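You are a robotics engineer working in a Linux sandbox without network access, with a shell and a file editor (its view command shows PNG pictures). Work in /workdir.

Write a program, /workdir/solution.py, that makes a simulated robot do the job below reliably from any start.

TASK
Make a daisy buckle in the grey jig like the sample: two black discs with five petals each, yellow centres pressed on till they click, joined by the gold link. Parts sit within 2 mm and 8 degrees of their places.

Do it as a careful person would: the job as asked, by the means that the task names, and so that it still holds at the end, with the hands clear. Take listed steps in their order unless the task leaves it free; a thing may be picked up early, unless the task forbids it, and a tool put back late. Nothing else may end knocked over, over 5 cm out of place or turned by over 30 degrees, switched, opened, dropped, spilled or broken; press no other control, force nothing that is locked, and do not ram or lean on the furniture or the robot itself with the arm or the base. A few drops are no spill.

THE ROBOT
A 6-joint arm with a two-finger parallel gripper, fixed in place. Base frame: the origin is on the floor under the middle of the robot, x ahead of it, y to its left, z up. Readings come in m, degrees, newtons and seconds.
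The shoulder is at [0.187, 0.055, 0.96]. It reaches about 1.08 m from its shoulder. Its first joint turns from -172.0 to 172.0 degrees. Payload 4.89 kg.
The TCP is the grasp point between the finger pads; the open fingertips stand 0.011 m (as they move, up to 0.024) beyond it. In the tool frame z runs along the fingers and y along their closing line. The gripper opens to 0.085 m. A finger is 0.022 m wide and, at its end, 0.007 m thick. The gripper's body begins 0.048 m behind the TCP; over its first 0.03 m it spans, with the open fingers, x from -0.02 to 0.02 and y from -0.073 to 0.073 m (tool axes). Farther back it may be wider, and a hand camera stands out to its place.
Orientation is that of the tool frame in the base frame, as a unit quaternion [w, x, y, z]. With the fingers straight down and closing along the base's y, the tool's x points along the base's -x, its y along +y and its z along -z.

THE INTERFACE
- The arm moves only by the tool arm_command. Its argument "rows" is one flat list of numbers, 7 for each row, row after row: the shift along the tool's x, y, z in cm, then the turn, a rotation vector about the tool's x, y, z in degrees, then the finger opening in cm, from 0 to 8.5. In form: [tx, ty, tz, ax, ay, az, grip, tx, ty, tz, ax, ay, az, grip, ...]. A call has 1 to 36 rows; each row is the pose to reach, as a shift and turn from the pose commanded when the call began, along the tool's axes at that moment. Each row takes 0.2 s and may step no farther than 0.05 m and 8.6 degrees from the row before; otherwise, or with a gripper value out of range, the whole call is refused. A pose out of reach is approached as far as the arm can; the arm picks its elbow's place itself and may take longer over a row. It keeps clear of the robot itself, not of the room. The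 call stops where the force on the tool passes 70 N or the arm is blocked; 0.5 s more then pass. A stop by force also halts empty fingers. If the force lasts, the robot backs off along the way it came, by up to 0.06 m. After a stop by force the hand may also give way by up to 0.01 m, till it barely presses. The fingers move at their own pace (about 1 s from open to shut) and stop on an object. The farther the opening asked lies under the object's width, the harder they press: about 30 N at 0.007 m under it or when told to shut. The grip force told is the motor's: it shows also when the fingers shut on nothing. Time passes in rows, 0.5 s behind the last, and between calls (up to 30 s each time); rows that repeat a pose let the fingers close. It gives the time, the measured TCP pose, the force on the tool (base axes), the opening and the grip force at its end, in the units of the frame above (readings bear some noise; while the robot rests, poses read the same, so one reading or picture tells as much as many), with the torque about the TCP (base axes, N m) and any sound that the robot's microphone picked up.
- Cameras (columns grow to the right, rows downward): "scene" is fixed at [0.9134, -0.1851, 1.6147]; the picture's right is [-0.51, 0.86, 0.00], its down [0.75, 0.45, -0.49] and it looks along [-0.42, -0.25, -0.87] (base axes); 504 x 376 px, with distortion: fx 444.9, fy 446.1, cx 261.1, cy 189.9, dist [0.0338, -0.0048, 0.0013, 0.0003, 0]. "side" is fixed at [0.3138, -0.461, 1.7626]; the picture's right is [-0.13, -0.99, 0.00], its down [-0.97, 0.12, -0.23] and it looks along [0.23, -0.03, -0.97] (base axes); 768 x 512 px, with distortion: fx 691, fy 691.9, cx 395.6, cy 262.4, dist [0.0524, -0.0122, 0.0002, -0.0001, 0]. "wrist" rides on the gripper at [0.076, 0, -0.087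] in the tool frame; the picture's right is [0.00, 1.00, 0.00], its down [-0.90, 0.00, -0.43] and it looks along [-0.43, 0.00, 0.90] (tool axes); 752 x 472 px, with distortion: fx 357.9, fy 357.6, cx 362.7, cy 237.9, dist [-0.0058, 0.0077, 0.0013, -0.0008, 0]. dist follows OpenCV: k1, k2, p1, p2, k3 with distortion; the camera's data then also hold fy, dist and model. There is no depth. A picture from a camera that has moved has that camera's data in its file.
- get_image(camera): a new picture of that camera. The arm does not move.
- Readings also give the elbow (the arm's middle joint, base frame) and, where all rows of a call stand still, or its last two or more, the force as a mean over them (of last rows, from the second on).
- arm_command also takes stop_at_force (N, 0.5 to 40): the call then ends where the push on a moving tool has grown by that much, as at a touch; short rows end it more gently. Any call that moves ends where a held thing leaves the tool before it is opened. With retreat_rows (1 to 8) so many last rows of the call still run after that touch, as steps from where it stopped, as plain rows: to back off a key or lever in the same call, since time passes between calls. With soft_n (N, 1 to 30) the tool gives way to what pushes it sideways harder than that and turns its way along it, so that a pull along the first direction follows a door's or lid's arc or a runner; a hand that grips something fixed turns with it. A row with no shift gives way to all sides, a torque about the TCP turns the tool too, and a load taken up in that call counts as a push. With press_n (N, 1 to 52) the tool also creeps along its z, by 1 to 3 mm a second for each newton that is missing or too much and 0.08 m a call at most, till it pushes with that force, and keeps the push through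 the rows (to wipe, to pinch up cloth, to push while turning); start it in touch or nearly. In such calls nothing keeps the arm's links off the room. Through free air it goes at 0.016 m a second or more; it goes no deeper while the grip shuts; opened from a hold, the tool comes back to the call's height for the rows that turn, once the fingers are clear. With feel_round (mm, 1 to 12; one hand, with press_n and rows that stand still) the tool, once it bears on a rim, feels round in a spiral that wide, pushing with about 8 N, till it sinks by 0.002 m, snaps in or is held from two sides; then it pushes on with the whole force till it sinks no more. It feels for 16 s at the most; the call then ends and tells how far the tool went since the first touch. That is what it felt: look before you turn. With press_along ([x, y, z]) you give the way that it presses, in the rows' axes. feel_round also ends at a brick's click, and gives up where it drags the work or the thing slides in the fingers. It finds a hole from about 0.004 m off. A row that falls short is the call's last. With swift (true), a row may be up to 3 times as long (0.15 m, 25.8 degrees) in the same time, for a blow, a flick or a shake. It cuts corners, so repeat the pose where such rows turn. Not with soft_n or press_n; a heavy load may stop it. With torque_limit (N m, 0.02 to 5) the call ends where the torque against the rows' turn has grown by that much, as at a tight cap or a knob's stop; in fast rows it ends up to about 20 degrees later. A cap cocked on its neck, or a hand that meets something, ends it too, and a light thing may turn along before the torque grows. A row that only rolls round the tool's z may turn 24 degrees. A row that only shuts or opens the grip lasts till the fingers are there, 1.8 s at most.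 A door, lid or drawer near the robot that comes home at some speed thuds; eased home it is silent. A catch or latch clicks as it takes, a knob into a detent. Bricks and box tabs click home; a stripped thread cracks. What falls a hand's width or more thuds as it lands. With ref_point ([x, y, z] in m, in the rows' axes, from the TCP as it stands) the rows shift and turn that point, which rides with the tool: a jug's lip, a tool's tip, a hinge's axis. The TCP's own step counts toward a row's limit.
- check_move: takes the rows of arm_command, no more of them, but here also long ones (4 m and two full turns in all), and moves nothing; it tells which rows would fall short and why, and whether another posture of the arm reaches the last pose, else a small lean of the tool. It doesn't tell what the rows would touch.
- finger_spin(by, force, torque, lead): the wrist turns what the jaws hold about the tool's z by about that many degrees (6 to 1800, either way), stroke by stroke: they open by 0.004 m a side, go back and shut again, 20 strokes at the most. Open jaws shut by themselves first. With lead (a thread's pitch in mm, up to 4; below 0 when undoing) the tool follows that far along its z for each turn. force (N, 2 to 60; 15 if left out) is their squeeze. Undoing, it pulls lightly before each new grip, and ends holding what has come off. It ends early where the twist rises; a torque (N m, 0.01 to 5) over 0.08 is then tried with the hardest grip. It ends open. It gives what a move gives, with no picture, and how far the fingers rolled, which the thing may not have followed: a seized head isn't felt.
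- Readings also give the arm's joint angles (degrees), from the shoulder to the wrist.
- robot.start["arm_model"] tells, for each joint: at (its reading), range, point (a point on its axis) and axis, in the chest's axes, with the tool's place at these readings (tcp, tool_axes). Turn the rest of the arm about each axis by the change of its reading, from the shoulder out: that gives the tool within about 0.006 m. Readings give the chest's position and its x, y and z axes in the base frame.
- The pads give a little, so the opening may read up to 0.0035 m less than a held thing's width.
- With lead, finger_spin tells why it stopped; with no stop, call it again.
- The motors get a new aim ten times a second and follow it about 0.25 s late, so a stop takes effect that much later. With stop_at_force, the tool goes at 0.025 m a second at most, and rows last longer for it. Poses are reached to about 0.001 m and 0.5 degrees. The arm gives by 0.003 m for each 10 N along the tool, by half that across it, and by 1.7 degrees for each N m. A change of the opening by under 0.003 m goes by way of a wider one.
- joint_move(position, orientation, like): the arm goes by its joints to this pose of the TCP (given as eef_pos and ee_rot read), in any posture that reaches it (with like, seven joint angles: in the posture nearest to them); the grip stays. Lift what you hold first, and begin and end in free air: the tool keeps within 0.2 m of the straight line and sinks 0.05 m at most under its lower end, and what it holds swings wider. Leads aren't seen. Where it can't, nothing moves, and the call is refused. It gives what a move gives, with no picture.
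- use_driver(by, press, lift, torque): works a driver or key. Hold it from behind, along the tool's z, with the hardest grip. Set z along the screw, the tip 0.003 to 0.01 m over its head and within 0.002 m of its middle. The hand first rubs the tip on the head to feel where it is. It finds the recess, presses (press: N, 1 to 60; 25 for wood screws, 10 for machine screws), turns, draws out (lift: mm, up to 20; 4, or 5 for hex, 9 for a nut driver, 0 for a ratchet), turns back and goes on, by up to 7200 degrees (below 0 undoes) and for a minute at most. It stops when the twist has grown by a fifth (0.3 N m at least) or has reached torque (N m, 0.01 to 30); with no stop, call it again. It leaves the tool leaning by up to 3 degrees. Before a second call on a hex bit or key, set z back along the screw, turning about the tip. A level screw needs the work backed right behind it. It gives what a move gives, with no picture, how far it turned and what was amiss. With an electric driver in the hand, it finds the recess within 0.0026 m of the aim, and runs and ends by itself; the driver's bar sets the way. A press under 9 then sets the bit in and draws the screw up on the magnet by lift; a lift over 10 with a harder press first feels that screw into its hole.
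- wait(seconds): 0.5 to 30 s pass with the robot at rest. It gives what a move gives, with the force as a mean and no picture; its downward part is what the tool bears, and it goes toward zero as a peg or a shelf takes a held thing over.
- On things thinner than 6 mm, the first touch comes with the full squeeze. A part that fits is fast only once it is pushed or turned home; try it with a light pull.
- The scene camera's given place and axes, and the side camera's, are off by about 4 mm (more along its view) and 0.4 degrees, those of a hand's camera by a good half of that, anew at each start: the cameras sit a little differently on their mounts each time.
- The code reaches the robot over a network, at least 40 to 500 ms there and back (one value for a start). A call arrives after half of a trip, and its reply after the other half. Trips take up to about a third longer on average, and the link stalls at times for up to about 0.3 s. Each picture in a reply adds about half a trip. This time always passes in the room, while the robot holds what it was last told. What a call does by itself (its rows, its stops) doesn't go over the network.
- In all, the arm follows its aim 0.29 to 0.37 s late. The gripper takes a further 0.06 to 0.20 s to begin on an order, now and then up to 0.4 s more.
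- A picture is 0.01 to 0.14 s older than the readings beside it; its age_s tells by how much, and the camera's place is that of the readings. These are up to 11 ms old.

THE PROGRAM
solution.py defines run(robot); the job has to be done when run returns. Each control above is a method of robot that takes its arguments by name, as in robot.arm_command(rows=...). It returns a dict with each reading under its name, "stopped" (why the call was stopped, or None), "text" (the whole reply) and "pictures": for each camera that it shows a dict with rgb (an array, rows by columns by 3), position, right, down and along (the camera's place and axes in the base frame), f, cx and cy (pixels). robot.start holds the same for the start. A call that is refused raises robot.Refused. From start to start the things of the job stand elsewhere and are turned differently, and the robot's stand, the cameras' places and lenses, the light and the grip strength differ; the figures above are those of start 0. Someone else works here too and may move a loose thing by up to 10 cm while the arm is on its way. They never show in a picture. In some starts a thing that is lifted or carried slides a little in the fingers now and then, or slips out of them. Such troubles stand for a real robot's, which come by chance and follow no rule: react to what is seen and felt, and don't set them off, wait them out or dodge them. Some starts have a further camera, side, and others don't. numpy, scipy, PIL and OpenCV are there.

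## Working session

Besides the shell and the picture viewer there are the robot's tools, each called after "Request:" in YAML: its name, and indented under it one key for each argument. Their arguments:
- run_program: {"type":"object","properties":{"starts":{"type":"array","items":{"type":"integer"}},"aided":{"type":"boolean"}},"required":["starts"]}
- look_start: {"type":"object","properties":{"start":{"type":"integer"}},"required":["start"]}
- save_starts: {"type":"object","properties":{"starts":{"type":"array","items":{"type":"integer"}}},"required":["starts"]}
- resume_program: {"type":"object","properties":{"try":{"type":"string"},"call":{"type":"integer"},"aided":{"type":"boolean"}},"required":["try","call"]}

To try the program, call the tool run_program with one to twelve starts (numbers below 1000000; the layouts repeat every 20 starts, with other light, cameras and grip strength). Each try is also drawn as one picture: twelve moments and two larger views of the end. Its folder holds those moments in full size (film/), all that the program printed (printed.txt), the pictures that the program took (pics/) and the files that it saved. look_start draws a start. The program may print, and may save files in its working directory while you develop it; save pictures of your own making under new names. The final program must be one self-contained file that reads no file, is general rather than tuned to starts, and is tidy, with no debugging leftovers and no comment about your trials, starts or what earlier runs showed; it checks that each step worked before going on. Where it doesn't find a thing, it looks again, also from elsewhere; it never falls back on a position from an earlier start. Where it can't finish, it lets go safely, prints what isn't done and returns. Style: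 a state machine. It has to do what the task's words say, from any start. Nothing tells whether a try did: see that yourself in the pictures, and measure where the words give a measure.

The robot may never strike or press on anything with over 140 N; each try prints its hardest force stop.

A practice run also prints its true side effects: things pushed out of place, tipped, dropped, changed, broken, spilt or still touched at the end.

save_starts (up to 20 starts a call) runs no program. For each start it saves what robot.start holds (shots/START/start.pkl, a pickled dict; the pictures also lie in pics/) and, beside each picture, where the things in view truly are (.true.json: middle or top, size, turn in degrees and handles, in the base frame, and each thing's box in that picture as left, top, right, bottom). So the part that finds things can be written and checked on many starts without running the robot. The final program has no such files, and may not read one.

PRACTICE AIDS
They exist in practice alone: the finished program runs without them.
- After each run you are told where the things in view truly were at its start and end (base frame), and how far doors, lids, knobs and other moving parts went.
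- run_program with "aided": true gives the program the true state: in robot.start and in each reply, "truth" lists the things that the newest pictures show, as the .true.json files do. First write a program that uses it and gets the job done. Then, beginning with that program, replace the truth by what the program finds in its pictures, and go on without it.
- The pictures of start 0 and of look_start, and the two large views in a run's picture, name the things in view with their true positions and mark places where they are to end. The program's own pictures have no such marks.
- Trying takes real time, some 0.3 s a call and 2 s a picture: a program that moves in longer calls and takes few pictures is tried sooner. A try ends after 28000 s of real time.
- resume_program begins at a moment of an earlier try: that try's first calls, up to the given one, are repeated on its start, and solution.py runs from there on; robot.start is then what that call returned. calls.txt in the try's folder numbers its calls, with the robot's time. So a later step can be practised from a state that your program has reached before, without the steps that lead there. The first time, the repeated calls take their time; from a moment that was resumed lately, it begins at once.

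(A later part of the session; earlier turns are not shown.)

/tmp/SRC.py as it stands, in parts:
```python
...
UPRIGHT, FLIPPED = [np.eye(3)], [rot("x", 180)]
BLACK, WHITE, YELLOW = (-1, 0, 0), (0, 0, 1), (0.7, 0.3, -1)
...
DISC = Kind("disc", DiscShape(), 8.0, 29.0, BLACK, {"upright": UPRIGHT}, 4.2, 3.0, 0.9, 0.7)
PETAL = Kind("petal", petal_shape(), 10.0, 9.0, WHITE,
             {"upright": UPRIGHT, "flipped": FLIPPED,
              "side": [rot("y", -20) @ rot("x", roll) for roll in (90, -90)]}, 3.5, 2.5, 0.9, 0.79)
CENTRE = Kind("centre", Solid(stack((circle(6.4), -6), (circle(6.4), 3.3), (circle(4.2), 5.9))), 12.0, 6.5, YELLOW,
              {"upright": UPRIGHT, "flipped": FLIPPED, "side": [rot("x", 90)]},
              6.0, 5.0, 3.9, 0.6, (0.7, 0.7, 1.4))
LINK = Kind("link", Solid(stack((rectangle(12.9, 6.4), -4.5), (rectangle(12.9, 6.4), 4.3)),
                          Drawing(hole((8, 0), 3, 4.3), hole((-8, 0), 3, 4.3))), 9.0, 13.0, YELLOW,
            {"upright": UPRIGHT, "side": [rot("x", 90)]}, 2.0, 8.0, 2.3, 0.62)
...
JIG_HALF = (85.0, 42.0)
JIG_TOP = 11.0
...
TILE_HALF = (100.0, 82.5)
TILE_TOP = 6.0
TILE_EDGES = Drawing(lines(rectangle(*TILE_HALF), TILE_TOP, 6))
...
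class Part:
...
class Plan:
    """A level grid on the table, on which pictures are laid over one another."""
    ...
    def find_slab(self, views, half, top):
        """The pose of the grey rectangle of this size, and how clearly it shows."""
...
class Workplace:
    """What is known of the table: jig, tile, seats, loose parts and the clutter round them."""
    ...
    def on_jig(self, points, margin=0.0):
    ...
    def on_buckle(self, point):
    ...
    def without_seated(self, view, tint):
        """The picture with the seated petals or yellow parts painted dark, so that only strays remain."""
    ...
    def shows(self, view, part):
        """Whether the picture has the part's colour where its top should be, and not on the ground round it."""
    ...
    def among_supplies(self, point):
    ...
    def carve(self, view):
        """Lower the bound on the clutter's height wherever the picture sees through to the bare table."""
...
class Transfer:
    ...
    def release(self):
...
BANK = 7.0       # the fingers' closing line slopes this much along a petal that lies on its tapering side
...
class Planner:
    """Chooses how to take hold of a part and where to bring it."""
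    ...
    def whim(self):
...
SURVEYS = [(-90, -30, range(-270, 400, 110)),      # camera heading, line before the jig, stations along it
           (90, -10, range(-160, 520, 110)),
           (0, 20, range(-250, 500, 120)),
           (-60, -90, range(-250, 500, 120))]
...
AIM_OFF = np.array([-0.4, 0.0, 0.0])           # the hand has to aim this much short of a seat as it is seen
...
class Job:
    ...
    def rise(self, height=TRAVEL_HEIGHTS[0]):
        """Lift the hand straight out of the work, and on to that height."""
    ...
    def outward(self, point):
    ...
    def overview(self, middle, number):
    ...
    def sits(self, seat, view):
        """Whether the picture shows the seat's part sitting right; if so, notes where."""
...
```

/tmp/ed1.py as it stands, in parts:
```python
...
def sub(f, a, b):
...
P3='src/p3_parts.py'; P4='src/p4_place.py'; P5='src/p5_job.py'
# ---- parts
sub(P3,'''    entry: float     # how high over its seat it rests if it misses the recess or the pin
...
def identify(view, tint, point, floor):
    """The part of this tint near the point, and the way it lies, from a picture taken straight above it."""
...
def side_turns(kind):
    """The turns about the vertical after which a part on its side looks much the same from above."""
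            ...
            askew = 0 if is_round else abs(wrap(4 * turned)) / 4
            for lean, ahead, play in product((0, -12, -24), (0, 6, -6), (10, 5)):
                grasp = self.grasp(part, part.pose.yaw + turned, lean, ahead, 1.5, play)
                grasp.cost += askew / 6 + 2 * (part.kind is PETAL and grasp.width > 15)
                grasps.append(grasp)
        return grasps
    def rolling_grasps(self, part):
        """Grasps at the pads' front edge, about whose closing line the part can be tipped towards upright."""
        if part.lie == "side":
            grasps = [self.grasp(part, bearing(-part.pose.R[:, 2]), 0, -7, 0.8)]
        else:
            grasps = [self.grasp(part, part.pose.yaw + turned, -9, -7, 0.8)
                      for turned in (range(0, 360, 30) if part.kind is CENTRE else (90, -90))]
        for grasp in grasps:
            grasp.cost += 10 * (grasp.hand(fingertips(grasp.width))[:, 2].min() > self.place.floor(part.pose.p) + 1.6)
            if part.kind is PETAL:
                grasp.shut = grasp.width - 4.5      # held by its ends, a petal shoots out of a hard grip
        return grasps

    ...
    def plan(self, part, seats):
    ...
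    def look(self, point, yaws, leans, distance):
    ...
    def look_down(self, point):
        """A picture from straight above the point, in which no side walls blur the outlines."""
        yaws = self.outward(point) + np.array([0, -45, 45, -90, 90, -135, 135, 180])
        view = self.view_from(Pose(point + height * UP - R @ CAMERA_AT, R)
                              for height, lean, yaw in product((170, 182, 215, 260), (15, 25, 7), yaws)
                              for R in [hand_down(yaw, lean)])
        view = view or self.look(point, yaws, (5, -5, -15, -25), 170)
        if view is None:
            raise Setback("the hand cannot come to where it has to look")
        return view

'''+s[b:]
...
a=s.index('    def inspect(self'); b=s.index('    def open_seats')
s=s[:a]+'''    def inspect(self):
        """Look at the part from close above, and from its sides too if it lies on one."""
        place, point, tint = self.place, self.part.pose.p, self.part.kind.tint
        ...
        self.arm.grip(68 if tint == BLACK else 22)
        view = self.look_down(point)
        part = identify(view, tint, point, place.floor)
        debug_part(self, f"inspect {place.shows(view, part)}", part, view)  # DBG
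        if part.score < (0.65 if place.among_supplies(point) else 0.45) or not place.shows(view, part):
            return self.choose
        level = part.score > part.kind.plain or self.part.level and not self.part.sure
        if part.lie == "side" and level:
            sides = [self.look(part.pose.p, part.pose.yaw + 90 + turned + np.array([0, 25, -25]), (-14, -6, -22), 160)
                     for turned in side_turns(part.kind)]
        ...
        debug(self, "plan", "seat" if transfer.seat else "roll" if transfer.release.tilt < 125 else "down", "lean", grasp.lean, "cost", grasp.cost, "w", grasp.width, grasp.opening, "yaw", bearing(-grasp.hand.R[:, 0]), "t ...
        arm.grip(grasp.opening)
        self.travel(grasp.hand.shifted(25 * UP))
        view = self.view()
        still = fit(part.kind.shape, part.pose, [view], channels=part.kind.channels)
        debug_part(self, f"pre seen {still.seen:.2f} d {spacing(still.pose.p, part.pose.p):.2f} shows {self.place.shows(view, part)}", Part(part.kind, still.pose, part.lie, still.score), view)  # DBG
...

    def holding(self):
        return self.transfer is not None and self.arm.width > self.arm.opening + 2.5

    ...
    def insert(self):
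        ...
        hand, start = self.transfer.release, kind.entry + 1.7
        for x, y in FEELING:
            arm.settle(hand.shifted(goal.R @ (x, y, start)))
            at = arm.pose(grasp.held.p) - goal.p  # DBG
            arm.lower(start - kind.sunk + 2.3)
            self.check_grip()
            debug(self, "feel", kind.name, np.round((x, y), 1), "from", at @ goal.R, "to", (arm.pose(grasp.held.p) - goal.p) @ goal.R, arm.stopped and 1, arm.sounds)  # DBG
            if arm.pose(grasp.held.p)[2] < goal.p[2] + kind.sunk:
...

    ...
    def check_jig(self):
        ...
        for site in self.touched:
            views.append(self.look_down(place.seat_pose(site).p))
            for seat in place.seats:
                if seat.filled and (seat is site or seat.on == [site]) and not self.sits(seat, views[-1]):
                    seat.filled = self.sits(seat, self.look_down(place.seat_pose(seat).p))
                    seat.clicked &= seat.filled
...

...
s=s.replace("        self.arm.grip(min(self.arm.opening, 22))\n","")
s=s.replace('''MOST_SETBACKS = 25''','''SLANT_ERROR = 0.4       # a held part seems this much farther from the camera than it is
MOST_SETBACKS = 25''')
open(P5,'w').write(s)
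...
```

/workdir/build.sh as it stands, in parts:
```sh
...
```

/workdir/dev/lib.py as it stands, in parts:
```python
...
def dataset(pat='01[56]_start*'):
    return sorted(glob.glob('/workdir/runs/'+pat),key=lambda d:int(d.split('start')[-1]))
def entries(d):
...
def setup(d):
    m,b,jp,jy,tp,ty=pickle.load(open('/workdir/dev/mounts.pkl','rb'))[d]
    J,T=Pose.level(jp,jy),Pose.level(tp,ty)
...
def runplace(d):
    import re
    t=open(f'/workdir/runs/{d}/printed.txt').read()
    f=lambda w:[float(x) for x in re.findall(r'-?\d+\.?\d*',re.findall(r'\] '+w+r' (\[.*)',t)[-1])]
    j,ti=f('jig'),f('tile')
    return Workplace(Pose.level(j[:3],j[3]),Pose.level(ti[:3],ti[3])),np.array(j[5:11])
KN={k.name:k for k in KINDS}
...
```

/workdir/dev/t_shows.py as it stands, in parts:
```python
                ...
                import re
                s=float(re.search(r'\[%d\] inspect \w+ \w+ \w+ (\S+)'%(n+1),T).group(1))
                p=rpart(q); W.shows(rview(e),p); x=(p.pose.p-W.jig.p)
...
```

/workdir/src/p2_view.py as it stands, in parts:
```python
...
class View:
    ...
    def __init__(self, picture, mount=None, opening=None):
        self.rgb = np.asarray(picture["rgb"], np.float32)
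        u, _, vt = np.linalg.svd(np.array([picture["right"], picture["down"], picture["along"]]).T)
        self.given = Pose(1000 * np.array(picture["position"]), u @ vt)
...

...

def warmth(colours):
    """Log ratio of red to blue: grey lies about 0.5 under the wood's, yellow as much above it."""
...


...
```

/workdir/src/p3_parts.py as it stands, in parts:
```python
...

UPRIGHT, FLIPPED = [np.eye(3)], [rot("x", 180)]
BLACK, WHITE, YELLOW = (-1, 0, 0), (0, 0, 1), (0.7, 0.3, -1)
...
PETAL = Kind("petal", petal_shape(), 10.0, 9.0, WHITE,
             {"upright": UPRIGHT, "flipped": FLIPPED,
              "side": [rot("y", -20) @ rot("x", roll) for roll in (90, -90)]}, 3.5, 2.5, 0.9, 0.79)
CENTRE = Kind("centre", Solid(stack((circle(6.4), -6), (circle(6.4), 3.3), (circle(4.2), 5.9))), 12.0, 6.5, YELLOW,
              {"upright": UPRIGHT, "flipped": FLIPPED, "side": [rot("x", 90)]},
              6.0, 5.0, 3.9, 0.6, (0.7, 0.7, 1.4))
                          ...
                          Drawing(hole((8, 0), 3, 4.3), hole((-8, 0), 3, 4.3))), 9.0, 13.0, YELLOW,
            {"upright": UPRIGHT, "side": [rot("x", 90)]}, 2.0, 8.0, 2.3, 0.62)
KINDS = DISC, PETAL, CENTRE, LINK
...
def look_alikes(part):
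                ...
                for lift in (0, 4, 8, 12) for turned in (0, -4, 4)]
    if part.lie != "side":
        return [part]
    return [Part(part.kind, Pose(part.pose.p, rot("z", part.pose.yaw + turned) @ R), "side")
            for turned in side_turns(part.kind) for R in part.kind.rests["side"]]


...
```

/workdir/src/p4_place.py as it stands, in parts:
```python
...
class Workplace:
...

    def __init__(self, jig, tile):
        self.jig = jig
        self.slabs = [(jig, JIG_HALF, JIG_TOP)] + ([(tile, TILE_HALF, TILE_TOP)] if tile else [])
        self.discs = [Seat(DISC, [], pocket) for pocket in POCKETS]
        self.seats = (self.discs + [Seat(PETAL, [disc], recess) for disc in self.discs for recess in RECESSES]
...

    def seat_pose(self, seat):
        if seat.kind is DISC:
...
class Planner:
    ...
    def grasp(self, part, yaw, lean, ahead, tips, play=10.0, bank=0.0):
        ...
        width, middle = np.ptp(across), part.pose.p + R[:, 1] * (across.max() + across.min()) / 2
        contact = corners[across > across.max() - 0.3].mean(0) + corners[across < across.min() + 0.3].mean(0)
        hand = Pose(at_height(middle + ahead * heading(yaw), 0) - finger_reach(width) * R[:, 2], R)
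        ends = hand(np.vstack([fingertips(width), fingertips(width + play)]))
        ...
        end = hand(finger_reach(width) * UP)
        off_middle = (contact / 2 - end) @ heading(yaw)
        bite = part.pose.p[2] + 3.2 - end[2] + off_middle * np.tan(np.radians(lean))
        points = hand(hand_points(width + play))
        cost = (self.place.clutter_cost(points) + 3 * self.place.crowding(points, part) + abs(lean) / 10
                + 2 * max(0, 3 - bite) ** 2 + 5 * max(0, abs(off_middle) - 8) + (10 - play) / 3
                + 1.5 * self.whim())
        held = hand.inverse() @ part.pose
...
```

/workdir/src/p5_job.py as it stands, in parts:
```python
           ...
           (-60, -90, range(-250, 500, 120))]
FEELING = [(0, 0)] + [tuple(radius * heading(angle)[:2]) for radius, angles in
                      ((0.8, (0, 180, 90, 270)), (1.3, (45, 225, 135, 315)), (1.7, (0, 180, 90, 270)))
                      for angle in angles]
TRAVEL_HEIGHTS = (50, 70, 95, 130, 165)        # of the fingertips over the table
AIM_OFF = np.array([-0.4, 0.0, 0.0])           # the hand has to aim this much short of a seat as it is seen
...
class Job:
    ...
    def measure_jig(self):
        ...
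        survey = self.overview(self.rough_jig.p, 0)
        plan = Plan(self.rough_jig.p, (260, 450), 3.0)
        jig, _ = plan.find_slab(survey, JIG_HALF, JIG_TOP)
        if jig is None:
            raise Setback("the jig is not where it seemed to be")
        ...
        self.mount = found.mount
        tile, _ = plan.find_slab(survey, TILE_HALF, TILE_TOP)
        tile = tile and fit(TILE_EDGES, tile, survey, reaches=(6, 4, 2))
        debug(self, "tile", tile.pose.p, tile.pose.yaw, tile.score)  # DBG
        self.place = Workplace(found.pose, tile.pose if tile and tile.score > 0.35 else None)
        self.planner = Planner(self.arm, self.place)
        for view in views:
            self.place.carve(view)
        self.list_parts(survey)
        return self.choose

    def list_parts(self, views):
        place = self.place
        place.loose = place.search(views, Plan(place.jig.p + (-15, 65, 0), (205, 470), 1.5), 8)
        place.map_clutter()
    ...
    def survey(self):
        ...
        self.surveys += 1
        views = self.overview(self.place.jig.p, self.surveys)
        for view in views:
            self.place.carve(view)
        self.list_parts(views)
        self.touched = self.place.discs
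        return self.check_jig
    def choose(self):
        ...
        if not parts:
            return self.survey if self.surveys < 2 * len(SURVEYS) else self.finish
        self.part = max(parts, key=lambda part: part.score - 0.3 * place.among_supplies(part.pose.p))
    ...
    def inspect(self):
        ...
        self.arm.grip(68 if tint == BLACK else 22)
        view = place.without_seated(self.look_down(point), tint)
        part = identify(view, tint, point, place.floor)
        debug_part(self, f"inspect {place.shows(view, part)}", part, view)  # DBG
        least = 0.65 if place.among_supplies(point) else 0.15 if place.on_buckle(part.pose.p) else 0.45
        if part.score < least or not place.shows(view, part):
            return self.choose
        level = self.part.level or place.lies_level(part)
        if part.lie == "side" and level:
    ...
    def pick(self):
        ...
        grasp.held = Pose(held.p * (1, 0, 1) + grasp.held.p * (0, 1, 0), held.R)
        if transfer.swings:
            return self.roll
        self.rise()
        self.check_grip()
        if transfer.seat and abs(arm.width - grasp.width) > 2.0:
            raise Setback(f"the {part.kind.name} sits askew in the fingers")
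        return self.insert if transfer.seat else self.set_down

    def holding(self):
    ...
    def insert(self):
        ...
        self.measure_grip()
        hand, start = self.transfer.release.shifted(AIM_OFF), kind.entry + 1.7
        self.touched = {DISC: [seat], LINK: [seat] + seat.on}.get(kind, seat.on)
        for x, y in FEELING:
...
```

```bash
cd /workdir && python3 - <<'EOF'
exec(open('/tmp/ed1.py').read().split('# ---- parts')[0])
P1='/workdir/src/p1_base.py'; P2='/workdir/src/p2_view.py'
sub(P2,'''        self.rgb = np.asarray(picture["rgb"], np.float32)
''','''        self.rgb = without_glare(np.array(picture["rgb"], np.float32))
''')
sub(P2,'''def warmth(colours):''','''def without_glare(rgb):
    """Give gold its colour back where a reflection has bleached it."""
    green, blue = rgb[..., 1], rgb[..., 2]
    blue *= 1 - 0.5 * np.clip((green - 225) / 20, 0, 1) * np.clip((0.92 - blue / (green + 1)) / 0.05, 0, 1)
    return rgb


def warmth(colours):''')
sub(P3,'''UPRIGHT, FLIPPED = [np.eye(3)], [rot("x", 180)]''','''UPRIGHT, FLIPPED, ON_SIDE, ON_END = [np.eye(3)], [rot("x", 180)], [rot("x", 90)], [rot("y", 89)]''')
sub(P3,'''             {"upright": UPRIGHT, "flipped": FLIPPED,
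''','''             {"upright": UPRIGHT, "flipped": FLIPPED, "end": ON_END,
''')
sub(P3,'''"flipped": FLIPPED, "side": [rot("x", 90)]},''','''"flipped": FLIPPED, "side": ON_SIDE},''')
sub(P3,'''{"upright": UPRIGHT, "side": [rot("x", 90)]}, 2.0''','''{"upright": UPRIGHT, "side": ON_SIDE, "end": ON_END}, 2.0''')
sub(P3,'''    if part.lie != "side":
        return [part]
    return [Part(part.kind, Pose(part.pose.p, rot("z", part.pose.yaw + turned) @ R), "side")
            for turned in side_turns(part.kind) for R in part.kind.rests["side"]]
''','''    if part.lie in ("upright", "flipped"):
        return [part]
    return [Part(part.kind, Pose(part.pose.p, rot("z", part.pose.yaw + turned) @ R), part.lie)
            for turned in side_turns(part.kind) for R in part.kind.rests[part.lie]]
''')
sub(P4,'''        contact = corners[across > across.max() - 0.3].mean(0) + corners[across < across.min() + 0.3].mean(0)
''','''        contacts = corners[across > across.max() - 0.3], corners[across < across.min() + 0.3]
''')
sub(P4,'''        off_middle = (contact / 2 - end) @ heading(yaw)
        bite = part.pose.p[2] + 3.2 - end[2] + off_middle * np.tan(np.radians(lean))
''','''        off_middle = (sum(contact.mean(0) for contact in contacts) / 2 - end) @ heading(yaw)
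        bite = min(contact[:, 2].max() for contact in contacts) - end[2] + off_middle * np.tan(np.radians(lean))
''')
sub(P4,'''                + 2 * max(0, 3 - bite) ** 2 + 5 * max(0, abs(off_middle) - 8) + (10 - play) / 3
                + 1.5 * self.whim())''','''                + 2 * max(0, 3 - bite) ** 2 + 25 * max(0, 2.2 - bite) + 5 * max(0, abs(off_middle) - 8)
                + (10 - play) / 3 + 1.5 * self.whim())''')
sub(P4,'''product((0, -12, -24), (0, 6, -6), (10, 5)):
                grasp = self.grasp(part, part.pose.yaw + turned, lean, ahead, 1.5, play)
                grasp.cost += askew / 6 + (part.kind is PETAL and grasp.width > 15) * (8 if part.lie == "side" else 2)
''','''product((0, -12, -24), (0, 5, -5, 8, -8), (10, 5)):
                grasp = self.grasp(part, part.pose.yaw + turned, lean, ahead, 1.5, play)
                lengthwise = part.kind is PETAL and grasp.width > 15
                grasp.cost += askew / 6 + abs(ahead) / 20 + lengthwise * (8 if part.lie == "side" else 2)
''')
sub(P4,'''        if part.lie == "side":
            yaw = bearing(-part.pose.R[:, 2])
            bank = -BANK * (part.kind is PETAL) * np.sign(heading(yaw + 90) @ part.pose.R[:, 0])
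            grasps = [self.grasp(part, yaw, 0, -7, 0.5, 7, bank)]
        else:
            grasps = [self.grasp(part, part.pose.yaw + turned, -9, -7, 0.8)
                      for turned in (range(0, 360, 30) if part.kind is CENTRE else (90, -90))]
        if part.kind is PETAL:
            for grasp in grasps:
                grasp.shut''','''        if part.lie == "flipped":
            grasps = [self.grasp(part, part.pose.yaw + turned, -9, -7, 0.8)
                      for turned in (range(0, 360, 30) if part.kind is CENTRE else (90, -90))]
        else:
            yaw = bearing(-part.pose.R[:, 2])
            bank = -BANK * (part.kind is PETAL) * round(heading(yaw + 90) @ part.pose.R[:, 0])
            grasps = [self.grasp(part, yaw, 0, -7, 0.5, 7, bank)]
        if part.kind is PETAL and part.lie != "end":
            for grasp in grasps:
                grasp.shut''')
sub(P4,'''    def __init__(self, jig, tile):
        self.jig = jig
        self.slabs = [(jig, JIG_HALF, JIG_TOP)] + ([(tile, TILE_HALF, TILE_TOP)] if tile else [])
''','''    def __init__(self, jig):
        self.jig = jig
        self.slabs = [(jig, JIG_HALF, JIG_TOP)]
''')
sub(P4,'''    def seat_pose(self, seat):''','''    def find_tile(self, views):
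        """Measure the tile anew; it lies loose on the table."""
        rough, _ = Plan(self.jig.p + (0, 150, 0), (260, 330), 3.0).find_slab(views, TILE_HALF, TILE_TOP)
        tile = rough and fit(TILE_EDGES, rough, views, reaches=(6, 4, 2))
        if tile: print("[0] tile", tile.pose.p, tile.pose.yaw, tile.score)  # DBG
        if tile and tile.score > 0.35:
            self.slabs[1:] = [(tile.pose, TILE_HALF, TILE_TOP)]

    def seat_pose(self, seat):''')

sub(P5,'''FEELING = [(0, 0)] + [tuple(radius * heading(angle)[:2]) for radius, angles in
                      ((0.8, (0, 180, 90, 270)), (1.3, (45, 225, 135, 315)), (1.7, (0, 180, 90, 270)))
                      for angle in angles]
''','''# The offsets from its seat at which a part is tried, one after another.
FEELING = [Pose.level(0 * UP, 0)] + [
    Pose.level(radius * heading(first + angle), twist * sign)
    for radius, first, twist in ((0.8, 0, 0), (1.3, 45, 0), (0.5, 45, 2.5), (1.7, 0, 0), (0.3, 0, 4.5))
    for angle, sign in ((0, 1), (180, 1), (90, -1), (270, -1))]
''')
sub(P5,"MOST_SETBACKS = 25\nMOST_TRANSFERS = 60","MOST_SETBACKS = 40\nMOST_TRANSFERS = 80\nMOST_SURVEYS = 12       # without a part being seated")
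sub(P5,"self.surveys < 2 * len(SURVEYS)","self.surveys < MOST_SURVEYS")
sub(P5,'''        plan = Plan(self.rough_jig.p, (260, 450), 3.0)
        jig, _ = plan.find_slab(survey, JIG_HALF, JIG_TOP)
''','''        jig, _ = Plan(self.rough_jig.p, (260, 450), 3.0).find_slab(survey, JIG_HALF, JIG_TOP)
''')
sub(P5,'''        tile, _ = plan.find_slab(survey, TILE_HALF, TILE_TOP)
        tile = tile and fit(TILE_EDGES, tile, survey, reaches=(6, 4, 2))
        debug(self, "tile", tile.pose.p, tile.pose.yaw, tile.score)  # DBG
        self.place = Workplace(found.pose, tile.pose if tile and tile.score > 0.35 else None)
        self.planner = Planner(self.arm, self.place)
        for view in views:
            self.place.carve(view)
        self.list_parts(survey)
        return self.choose

    def list_parts(self, views):
        place = self.place
''','''        self.place = Workplace(found.pose)
        self.planner = Planner(self.arm, self.place)
        self.take_stock(survey, views[len(survey):])
        return self.choose

    def take_stock(self, views, further=()):
        place = self.place
        place.find_tile(views)
        for view in (*views, *further):
            place.carve(view)
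''')
sub(P5,'''        views = self.overview(self.place.jig.p, self.surveys)
        for view in views:
            self.place.carve(view)
        self.list_parts(views)
''','''        self.take_stock(self.overview(self.place.jig.p, self.surveys))
''')
sub(P5,'''        view = view or self.look(point, yaws, (5, -5, -15, -25), 170)
        if view is None:
            raise Setback("the hand cannot come to where it has to look")
        return view
''','''        return view or self.look_aslant(point)

    def look_aslant(self, point):
        return self.look(point, self.outward(point) + AROUND, (5, -5, -15, -25), 170)

    def look_at_seat(self, seat):
        view = self.look_down(self.place.seat_pose(seat).p)
        if view is None:
            raise Setback("the hand cannot come to where it has to look")
        return view
''')
sub(P5,'''        yaws = self.outward(point) + np.array([0, -45, 45, -90, 90, -135, 135, 180])
''','''        yaws = self.outward(point) + AROUND
''')
sub(P5,'''TRAVEL_HEIGHTS =''','''AROUND = np.array([0, -45, 45, -90, 90, -135, 135, 180])
TRAVEL_HEIGHTS =''')
sub(P5,"views.append(self.look_down(place.seat_pose(site).p))","views.append(self.look_at_seat(site))")
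sub(P5,"self.sits(seat, self.look_down(place.seat_pose(seat).p))","self.sits(seat, self.look_at_seat(seat))")
sub(P5,'''    def inspect(self):
''','''    def recognise(self, view):
        """The part in work as the picture shows it; None if it does not."""
        if view is None:
            return None
        place, point, tint = self.place, self.part.pose.p, self.part.kind.tint
        view = place.without_seated(view, tint)
        part = identify(view, tint, point, place.floor)
        debug_part(self, f"inspect {place.shows(view, part)}", part, view)  # DBG
        least = 0.65 if place.among_supplies(point) else 0.15 if place.on_buckle(part.pose.p) else 0.45
        return part if part.score > least and place.shows(view, part) else None

    def inspect(self):
''')
sub(P5,'''        view = place.without_seated(self.look_down(point), tint)
        part = identify(view, tint, point, place.floor)
        debug_part(self, f"inspect {place.shows(view, part)}", part, view)  # DBG
        least = 0.65 if place.among_supplies(point) else 0.15 if place.on_buckle(part.pose.p) else 0.45
        if part.score < least or not place.shows(view, part):
            return self.choose
''','''        view = self.look_down(point)
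        part = self.recognise(view)
        if part is None and tint == YELLOW:      # gold may mirror a lamp
            view = self.look_aslant(point)
            part = self.recognise(view)
        if part is None:
            return self.choose
''')
sub(P5,'''        if transfer.swings:
            return self.roll
        self.rise()
''','''        if transfer.swings:
            return self.roll
        if not transfer.seat:
            arm.shift(8 * UP, 2.0, stop_at_force=10.0)
            if arm.stopped:
                self.give_up_grip(f"the {part.kind.name} does not come free")
        self.rise()
''')
sub(P5,'''            arm.grip(grasp.opening)
            self.transfer = None
            raise Setback(f"the fingers did not get hold of the {part.kind.name}")
''','''            self.give_up_grip(f"the fingers did not get hold of the {part.kind.name}")
''')
sub(P5,'''    def holding(self):''','''    def give_up_grip(self, reason):
        self.arm.grip(self.transfer.grasp.opening)
        self.transfer = None
        raise Setback(reason)

    def holding(self):''')
sub(P5,'''        hand, start = self.transfer.release.shifted(AIM_OFF), kind.entry + 1.7
''','''        start = kind.entry + 1.7
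''')
sub(P5,'''        for x, y in FEELING:
            arm.settle(hand.shifted(goal.R @ (x, y, start)))
''','''        for offset in FEELING:
            arm.settle((goal @ offset @ grasp.held.inverse()).shifted(AIM_OFF + start * UP))
''')
sub(P5,"np.round((x, y), 1)","np.round((*offset.p[:2], offset.yaw), 1)")
l=open('/workdir/dev/lib.py').read()
l=l.replace("    return Workplace(Pose.level(j[:3],j[3]),Pose.level(ti[:3],ti[3])),np.array(j[5:11])","    W=Workplace(Pose.level(j[:3],j[3])); W.slabs.append((Pose.level(ti[:3],ti[3]),TILE_HALF,TILE_TOP))\n    return W,np.array(j[5:11])")
open('/workdir/dev/lib.py','w').write(l)
EOF
./build.sh; cat > dev/t_reid.py <<'EOF'
import sys; sys.path.insert(0,'/workdir/dev')
from lib import *
# identify again in the inspection pictures of runs, and show what differs
for d in sorted(sum((glob.glob('/workdir/runs/'+a+'*') for a in sys.argv[1:]),[])):
    d=d.split('/')[-1]; V=runviews(d); place,m=runplace(d); out=[]
    old={int(l[1:l.index(']')]):l.split() for l in open(f'/workdir/runs/{d}/printed.txt') if '] inspect' in l}
    for n,w in old.items():
        q=rpart([q for q in V[n-1]['parts'] if q['what'].startswith('inspect')][0])
        if q.kind is DISC or q.kind is PETAL and w[4]=='upright' and float(w[5])>0.9 and n%5 or place.on_jig(q.pose.p) and q.kind is not LINK: continue
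        v=rview(V[n-1]); p=identify(v,q.kind.tint,q.pose.p+(3,-2,0),place.floor); s=place.shows(v,p)
        if (p.kind.name,p.lie,str(s))!=(w[3],w[4],w[2]): out.append(f'{n}:{w[3][0]} {w[4][:4]} {w[5]} {w[2][0]}>{p.kind.name[0]} {p.lie[:4]} {p.score:.2f} {str(s)[0]}')
    print(d,out)
EOF
python3 dev/t_reid.py 021 020_start1[45][368]
```

```text
1702 solution.py
020_start143 []
020_start148 []
020_start153 ['94:c upri 0.35 F>c side 0.80 T']
020_start156 []
020_start158 []
021_start160 ['201:l upri 0.83 F>l upri 0.82 T', '264:c side 0.66 F>l upri 0.73 T']
021_start161 []
021_start162 ['159:c side 0.24 F>l end 0.31 F']
021_start164 []
021_start167 ['113:p side 0.49 T>p end 0.81 T', '115:p side 0.55 T>p end 0.79 T', '179:p side 0.55 T>p end 0.76 T', '181:p side 0.50 F>p end 0.78 T', '190:p side 0.52 T>p end 0.69 T', '192:p side 0.56 T>p end 0.84 T', '204:p side 0.53 T>p end 0.83 T', '206:p side 0.56 T>p end 0.74 T', '219:p side 0.57 T>p end 0.72 T', '221:p side 0.55 T>p end 0.80 T', '234:p side 0.48 T>p end 0.81 T', '236:p side 0.55 T>p end 0.80 T', '248:p side 0.49 T>p end 0.75 T', '250:p side 0.44 T>p end 0.80 T', '259:p flip 0.50 T>p end 0.79 T', '261:p side 0.44 T>p end 0.76 T', '271:p side 0.53 T>p end 0.76 T', '273:p flip 0.40 T>p end 0.81 T', '283:p flip 0.39 T>p end 0.77 T']
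021_start170 []
021_start172 []
021_start177 []
```

```bash
cd /workdir && ls && wc -l src/* && cat build.sh && cat dev/drop.py && cat dev/hook.py
```

```text
__pycache__
build.sh
dev
pics
runs
shots
sol_019.py
sol_020.py
sol_021.py
solution.py
src
src_old1
src_old2
src_old3
start0
tr.py
v
  250 src/p1_base.py
  243 src/p2_view.py
  282 src/p3_parts.py
  390 src/p4_place.py
  477 src/p5_job.py
 1642 total
#!/bin/bash
cd /workdir
if [ "$1" = final ]; then cat src/p*.py | grep -v '# DBG$' > solution.py; else cat src/p*.py dev/hook.py > solution.py; fi
python3 -m py_compile solution.py && wc -l solution.py


# ---- practice only: let go of parts over the jig, to try the recovery
_insert = Job.insert
_RNG = None
_COUNT = {}


def insert(self):
    global _RNG
    if _RNG is None:
        _RNG = np.random.default_rng(int(abs(self.mount[0]) * 1e6))
        _COUNT["when"] = {("disc", int(_RNG.integers(1, 4))), ("petal", int(_RNG.integers(3, 7))), ("petal", int(_RNG.integers(8, 11))),
                          ("petal", 12), ("centre", int(_RNG.integers(1, 3))), ("link", 1)}
    name = self.part.kind.name
    _COUNT[name] = _COUNT.get(name, 0) + 1
    if (name, _COUNT[name]) in _COUNT["when"]:
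        off = _RNG.uniform(0, 22) * heading(_RNG.uniform(0, 360)); h = _RNG.uniform(16, 30)
        self.travel(self.transfer.release.shifted(off + h * UP))
        self.arm.grip(self.transfer.grasp.width + 8); self.arm.grip(0)
        debug(self, "DROP", name, self.arm.pose(self.transfer.grasp.held.p) - self.place.jig.p)
    return _insert(self)


Job.insert = insert


import json as _json
np.set_printoptions(precision=2, suppress=True, linewidth=200)
_VIEWS = []
_CROPS = []
_SEATS = []


def debug(job, *a):
    if _SEATS:
        print("  seats", " ".join(_SEATS)); _SEATS.clear()
    if a[0] == "STATE":
        job._state = a[1]
        if a[1] in ("choose", "inspect", "pick", "insert", "check_jig"): return
    print(f"[{len(_VIEWS)}]", *[f"{x:.2f}" if isinstance(x, (float, np.floating)) else x for x in a])


def debug_view(job, picture):
    _VIEWS.append(dict(pic={k: np.asarray(v).tolist() for k, v in picture.items() if k != "rgb"}, width=job.arm.width,
                       p=job.arm.pose.p.tolist(), R=job.arm.pose.R.tolist(), state=job._state, mount=job.mount.tolist()))
    _json.dump(_VIEWS, open("views.json", "w"))
    if len(_VIEWS) > 300:
        debug_end(job)
        raise RuntimeError("dev abort")


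def _crop(view, shape, pose, text, size):
    pts, n = shape.edges(pose, view)
    uv = view.project(pose(pts)); c = np.round(view.project(pose.p)); s = 160 / size
    im = cv2.getRectSubPix(np.uint8(np.clip(view.rgb, 0, 255)), (size, size), (float(c[0]), float(c[1])))
    im = cv2.resize(im, (160, 160), interpolation=cv2.INTER_CUBIC)
    for q, ok in zip((uv - c + size / 2) * s - 0.5, view.sees(uv)):
        if 0 <= q[0] < 159 and 0 <= q[1] < 159: im[int(round(q[1])), int(round(q[0]))] = (255, 0, 0) if ok else (0, 0, 255)
    cv2.putText(im, text, (2, 10), 0, 0.36, (0, 255, 0), 1)
    _CROPS.append(im)
    ims = _CROPS + [0 * im] * (-len(_CROPS) % 10)
    cv2.imwrite("crops.png", np.vstack([np.hstack(ims[i:i + 10]) for i in range(0, len(ims), 10)])[..., ::-1])


def debug_part(job, what, part, view):
    debug(job, what, part.kind.name, part.lie, part.score, (part.pose.p - job.place.jig.p), f"yaw {part.pose.yaw:.0f}", f"mark {mark_evidence(view, part):.1f}")
    _VIEWS[-1].setdefault("parts", []).append(dict(what=what, kind=part.kind.name, p=part.pose.p.tolist(), R=part.pose.R.tolist()))
    _crop(view, part.kind.shape, part.pose, f"{len(_VIEWS)} {what[:4]} {part.lie[:4]} {part.score:.2f}", 240 if part.kind is DISC else 80)


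def debug_parts(job):
    debug(job, "loose", [(p.kind.name[0], round(p.score, 2), *np.round(p.pose.p - job.place.jig.p)[:2].astype(int).tolist()) for p in job.place.loose])


def debug_seat(job, seat, found, pose, turned, view, right):
    _SEATS.append(f"{seat.kind.name[0]}{'' if right else '!!'}:{found.score:.2f}/{spacing(found.pose.p, pose.p):.1f}/{turned:.0f}")
    _VIEWS[-1].setdefault("seats", []).append(dict(kind=seat.kind.name, i=job.place.seats.index(seat), p=found.pose.p.tolist(), yaw=found.pose.yaw, gp=pose.p.tolist(), gyaw=pose.yaw, score=found.score, seen=found.seen))
    if not right:
        _crop(view, SUNK_SHAPES.get(seat.kind, seat.kind.shape), found.pose, f"{len(_VIEWS)} seat {found.score:.2f}", 200 if seat.kind is DISC else 80)


def debug_end(job):
    _json.dump(_VIEWS, open("views.json", "w"))
    print("END setbacks", job.setbacks, "transfers", job.transfers, "pictures", len(_VIEWS))
```

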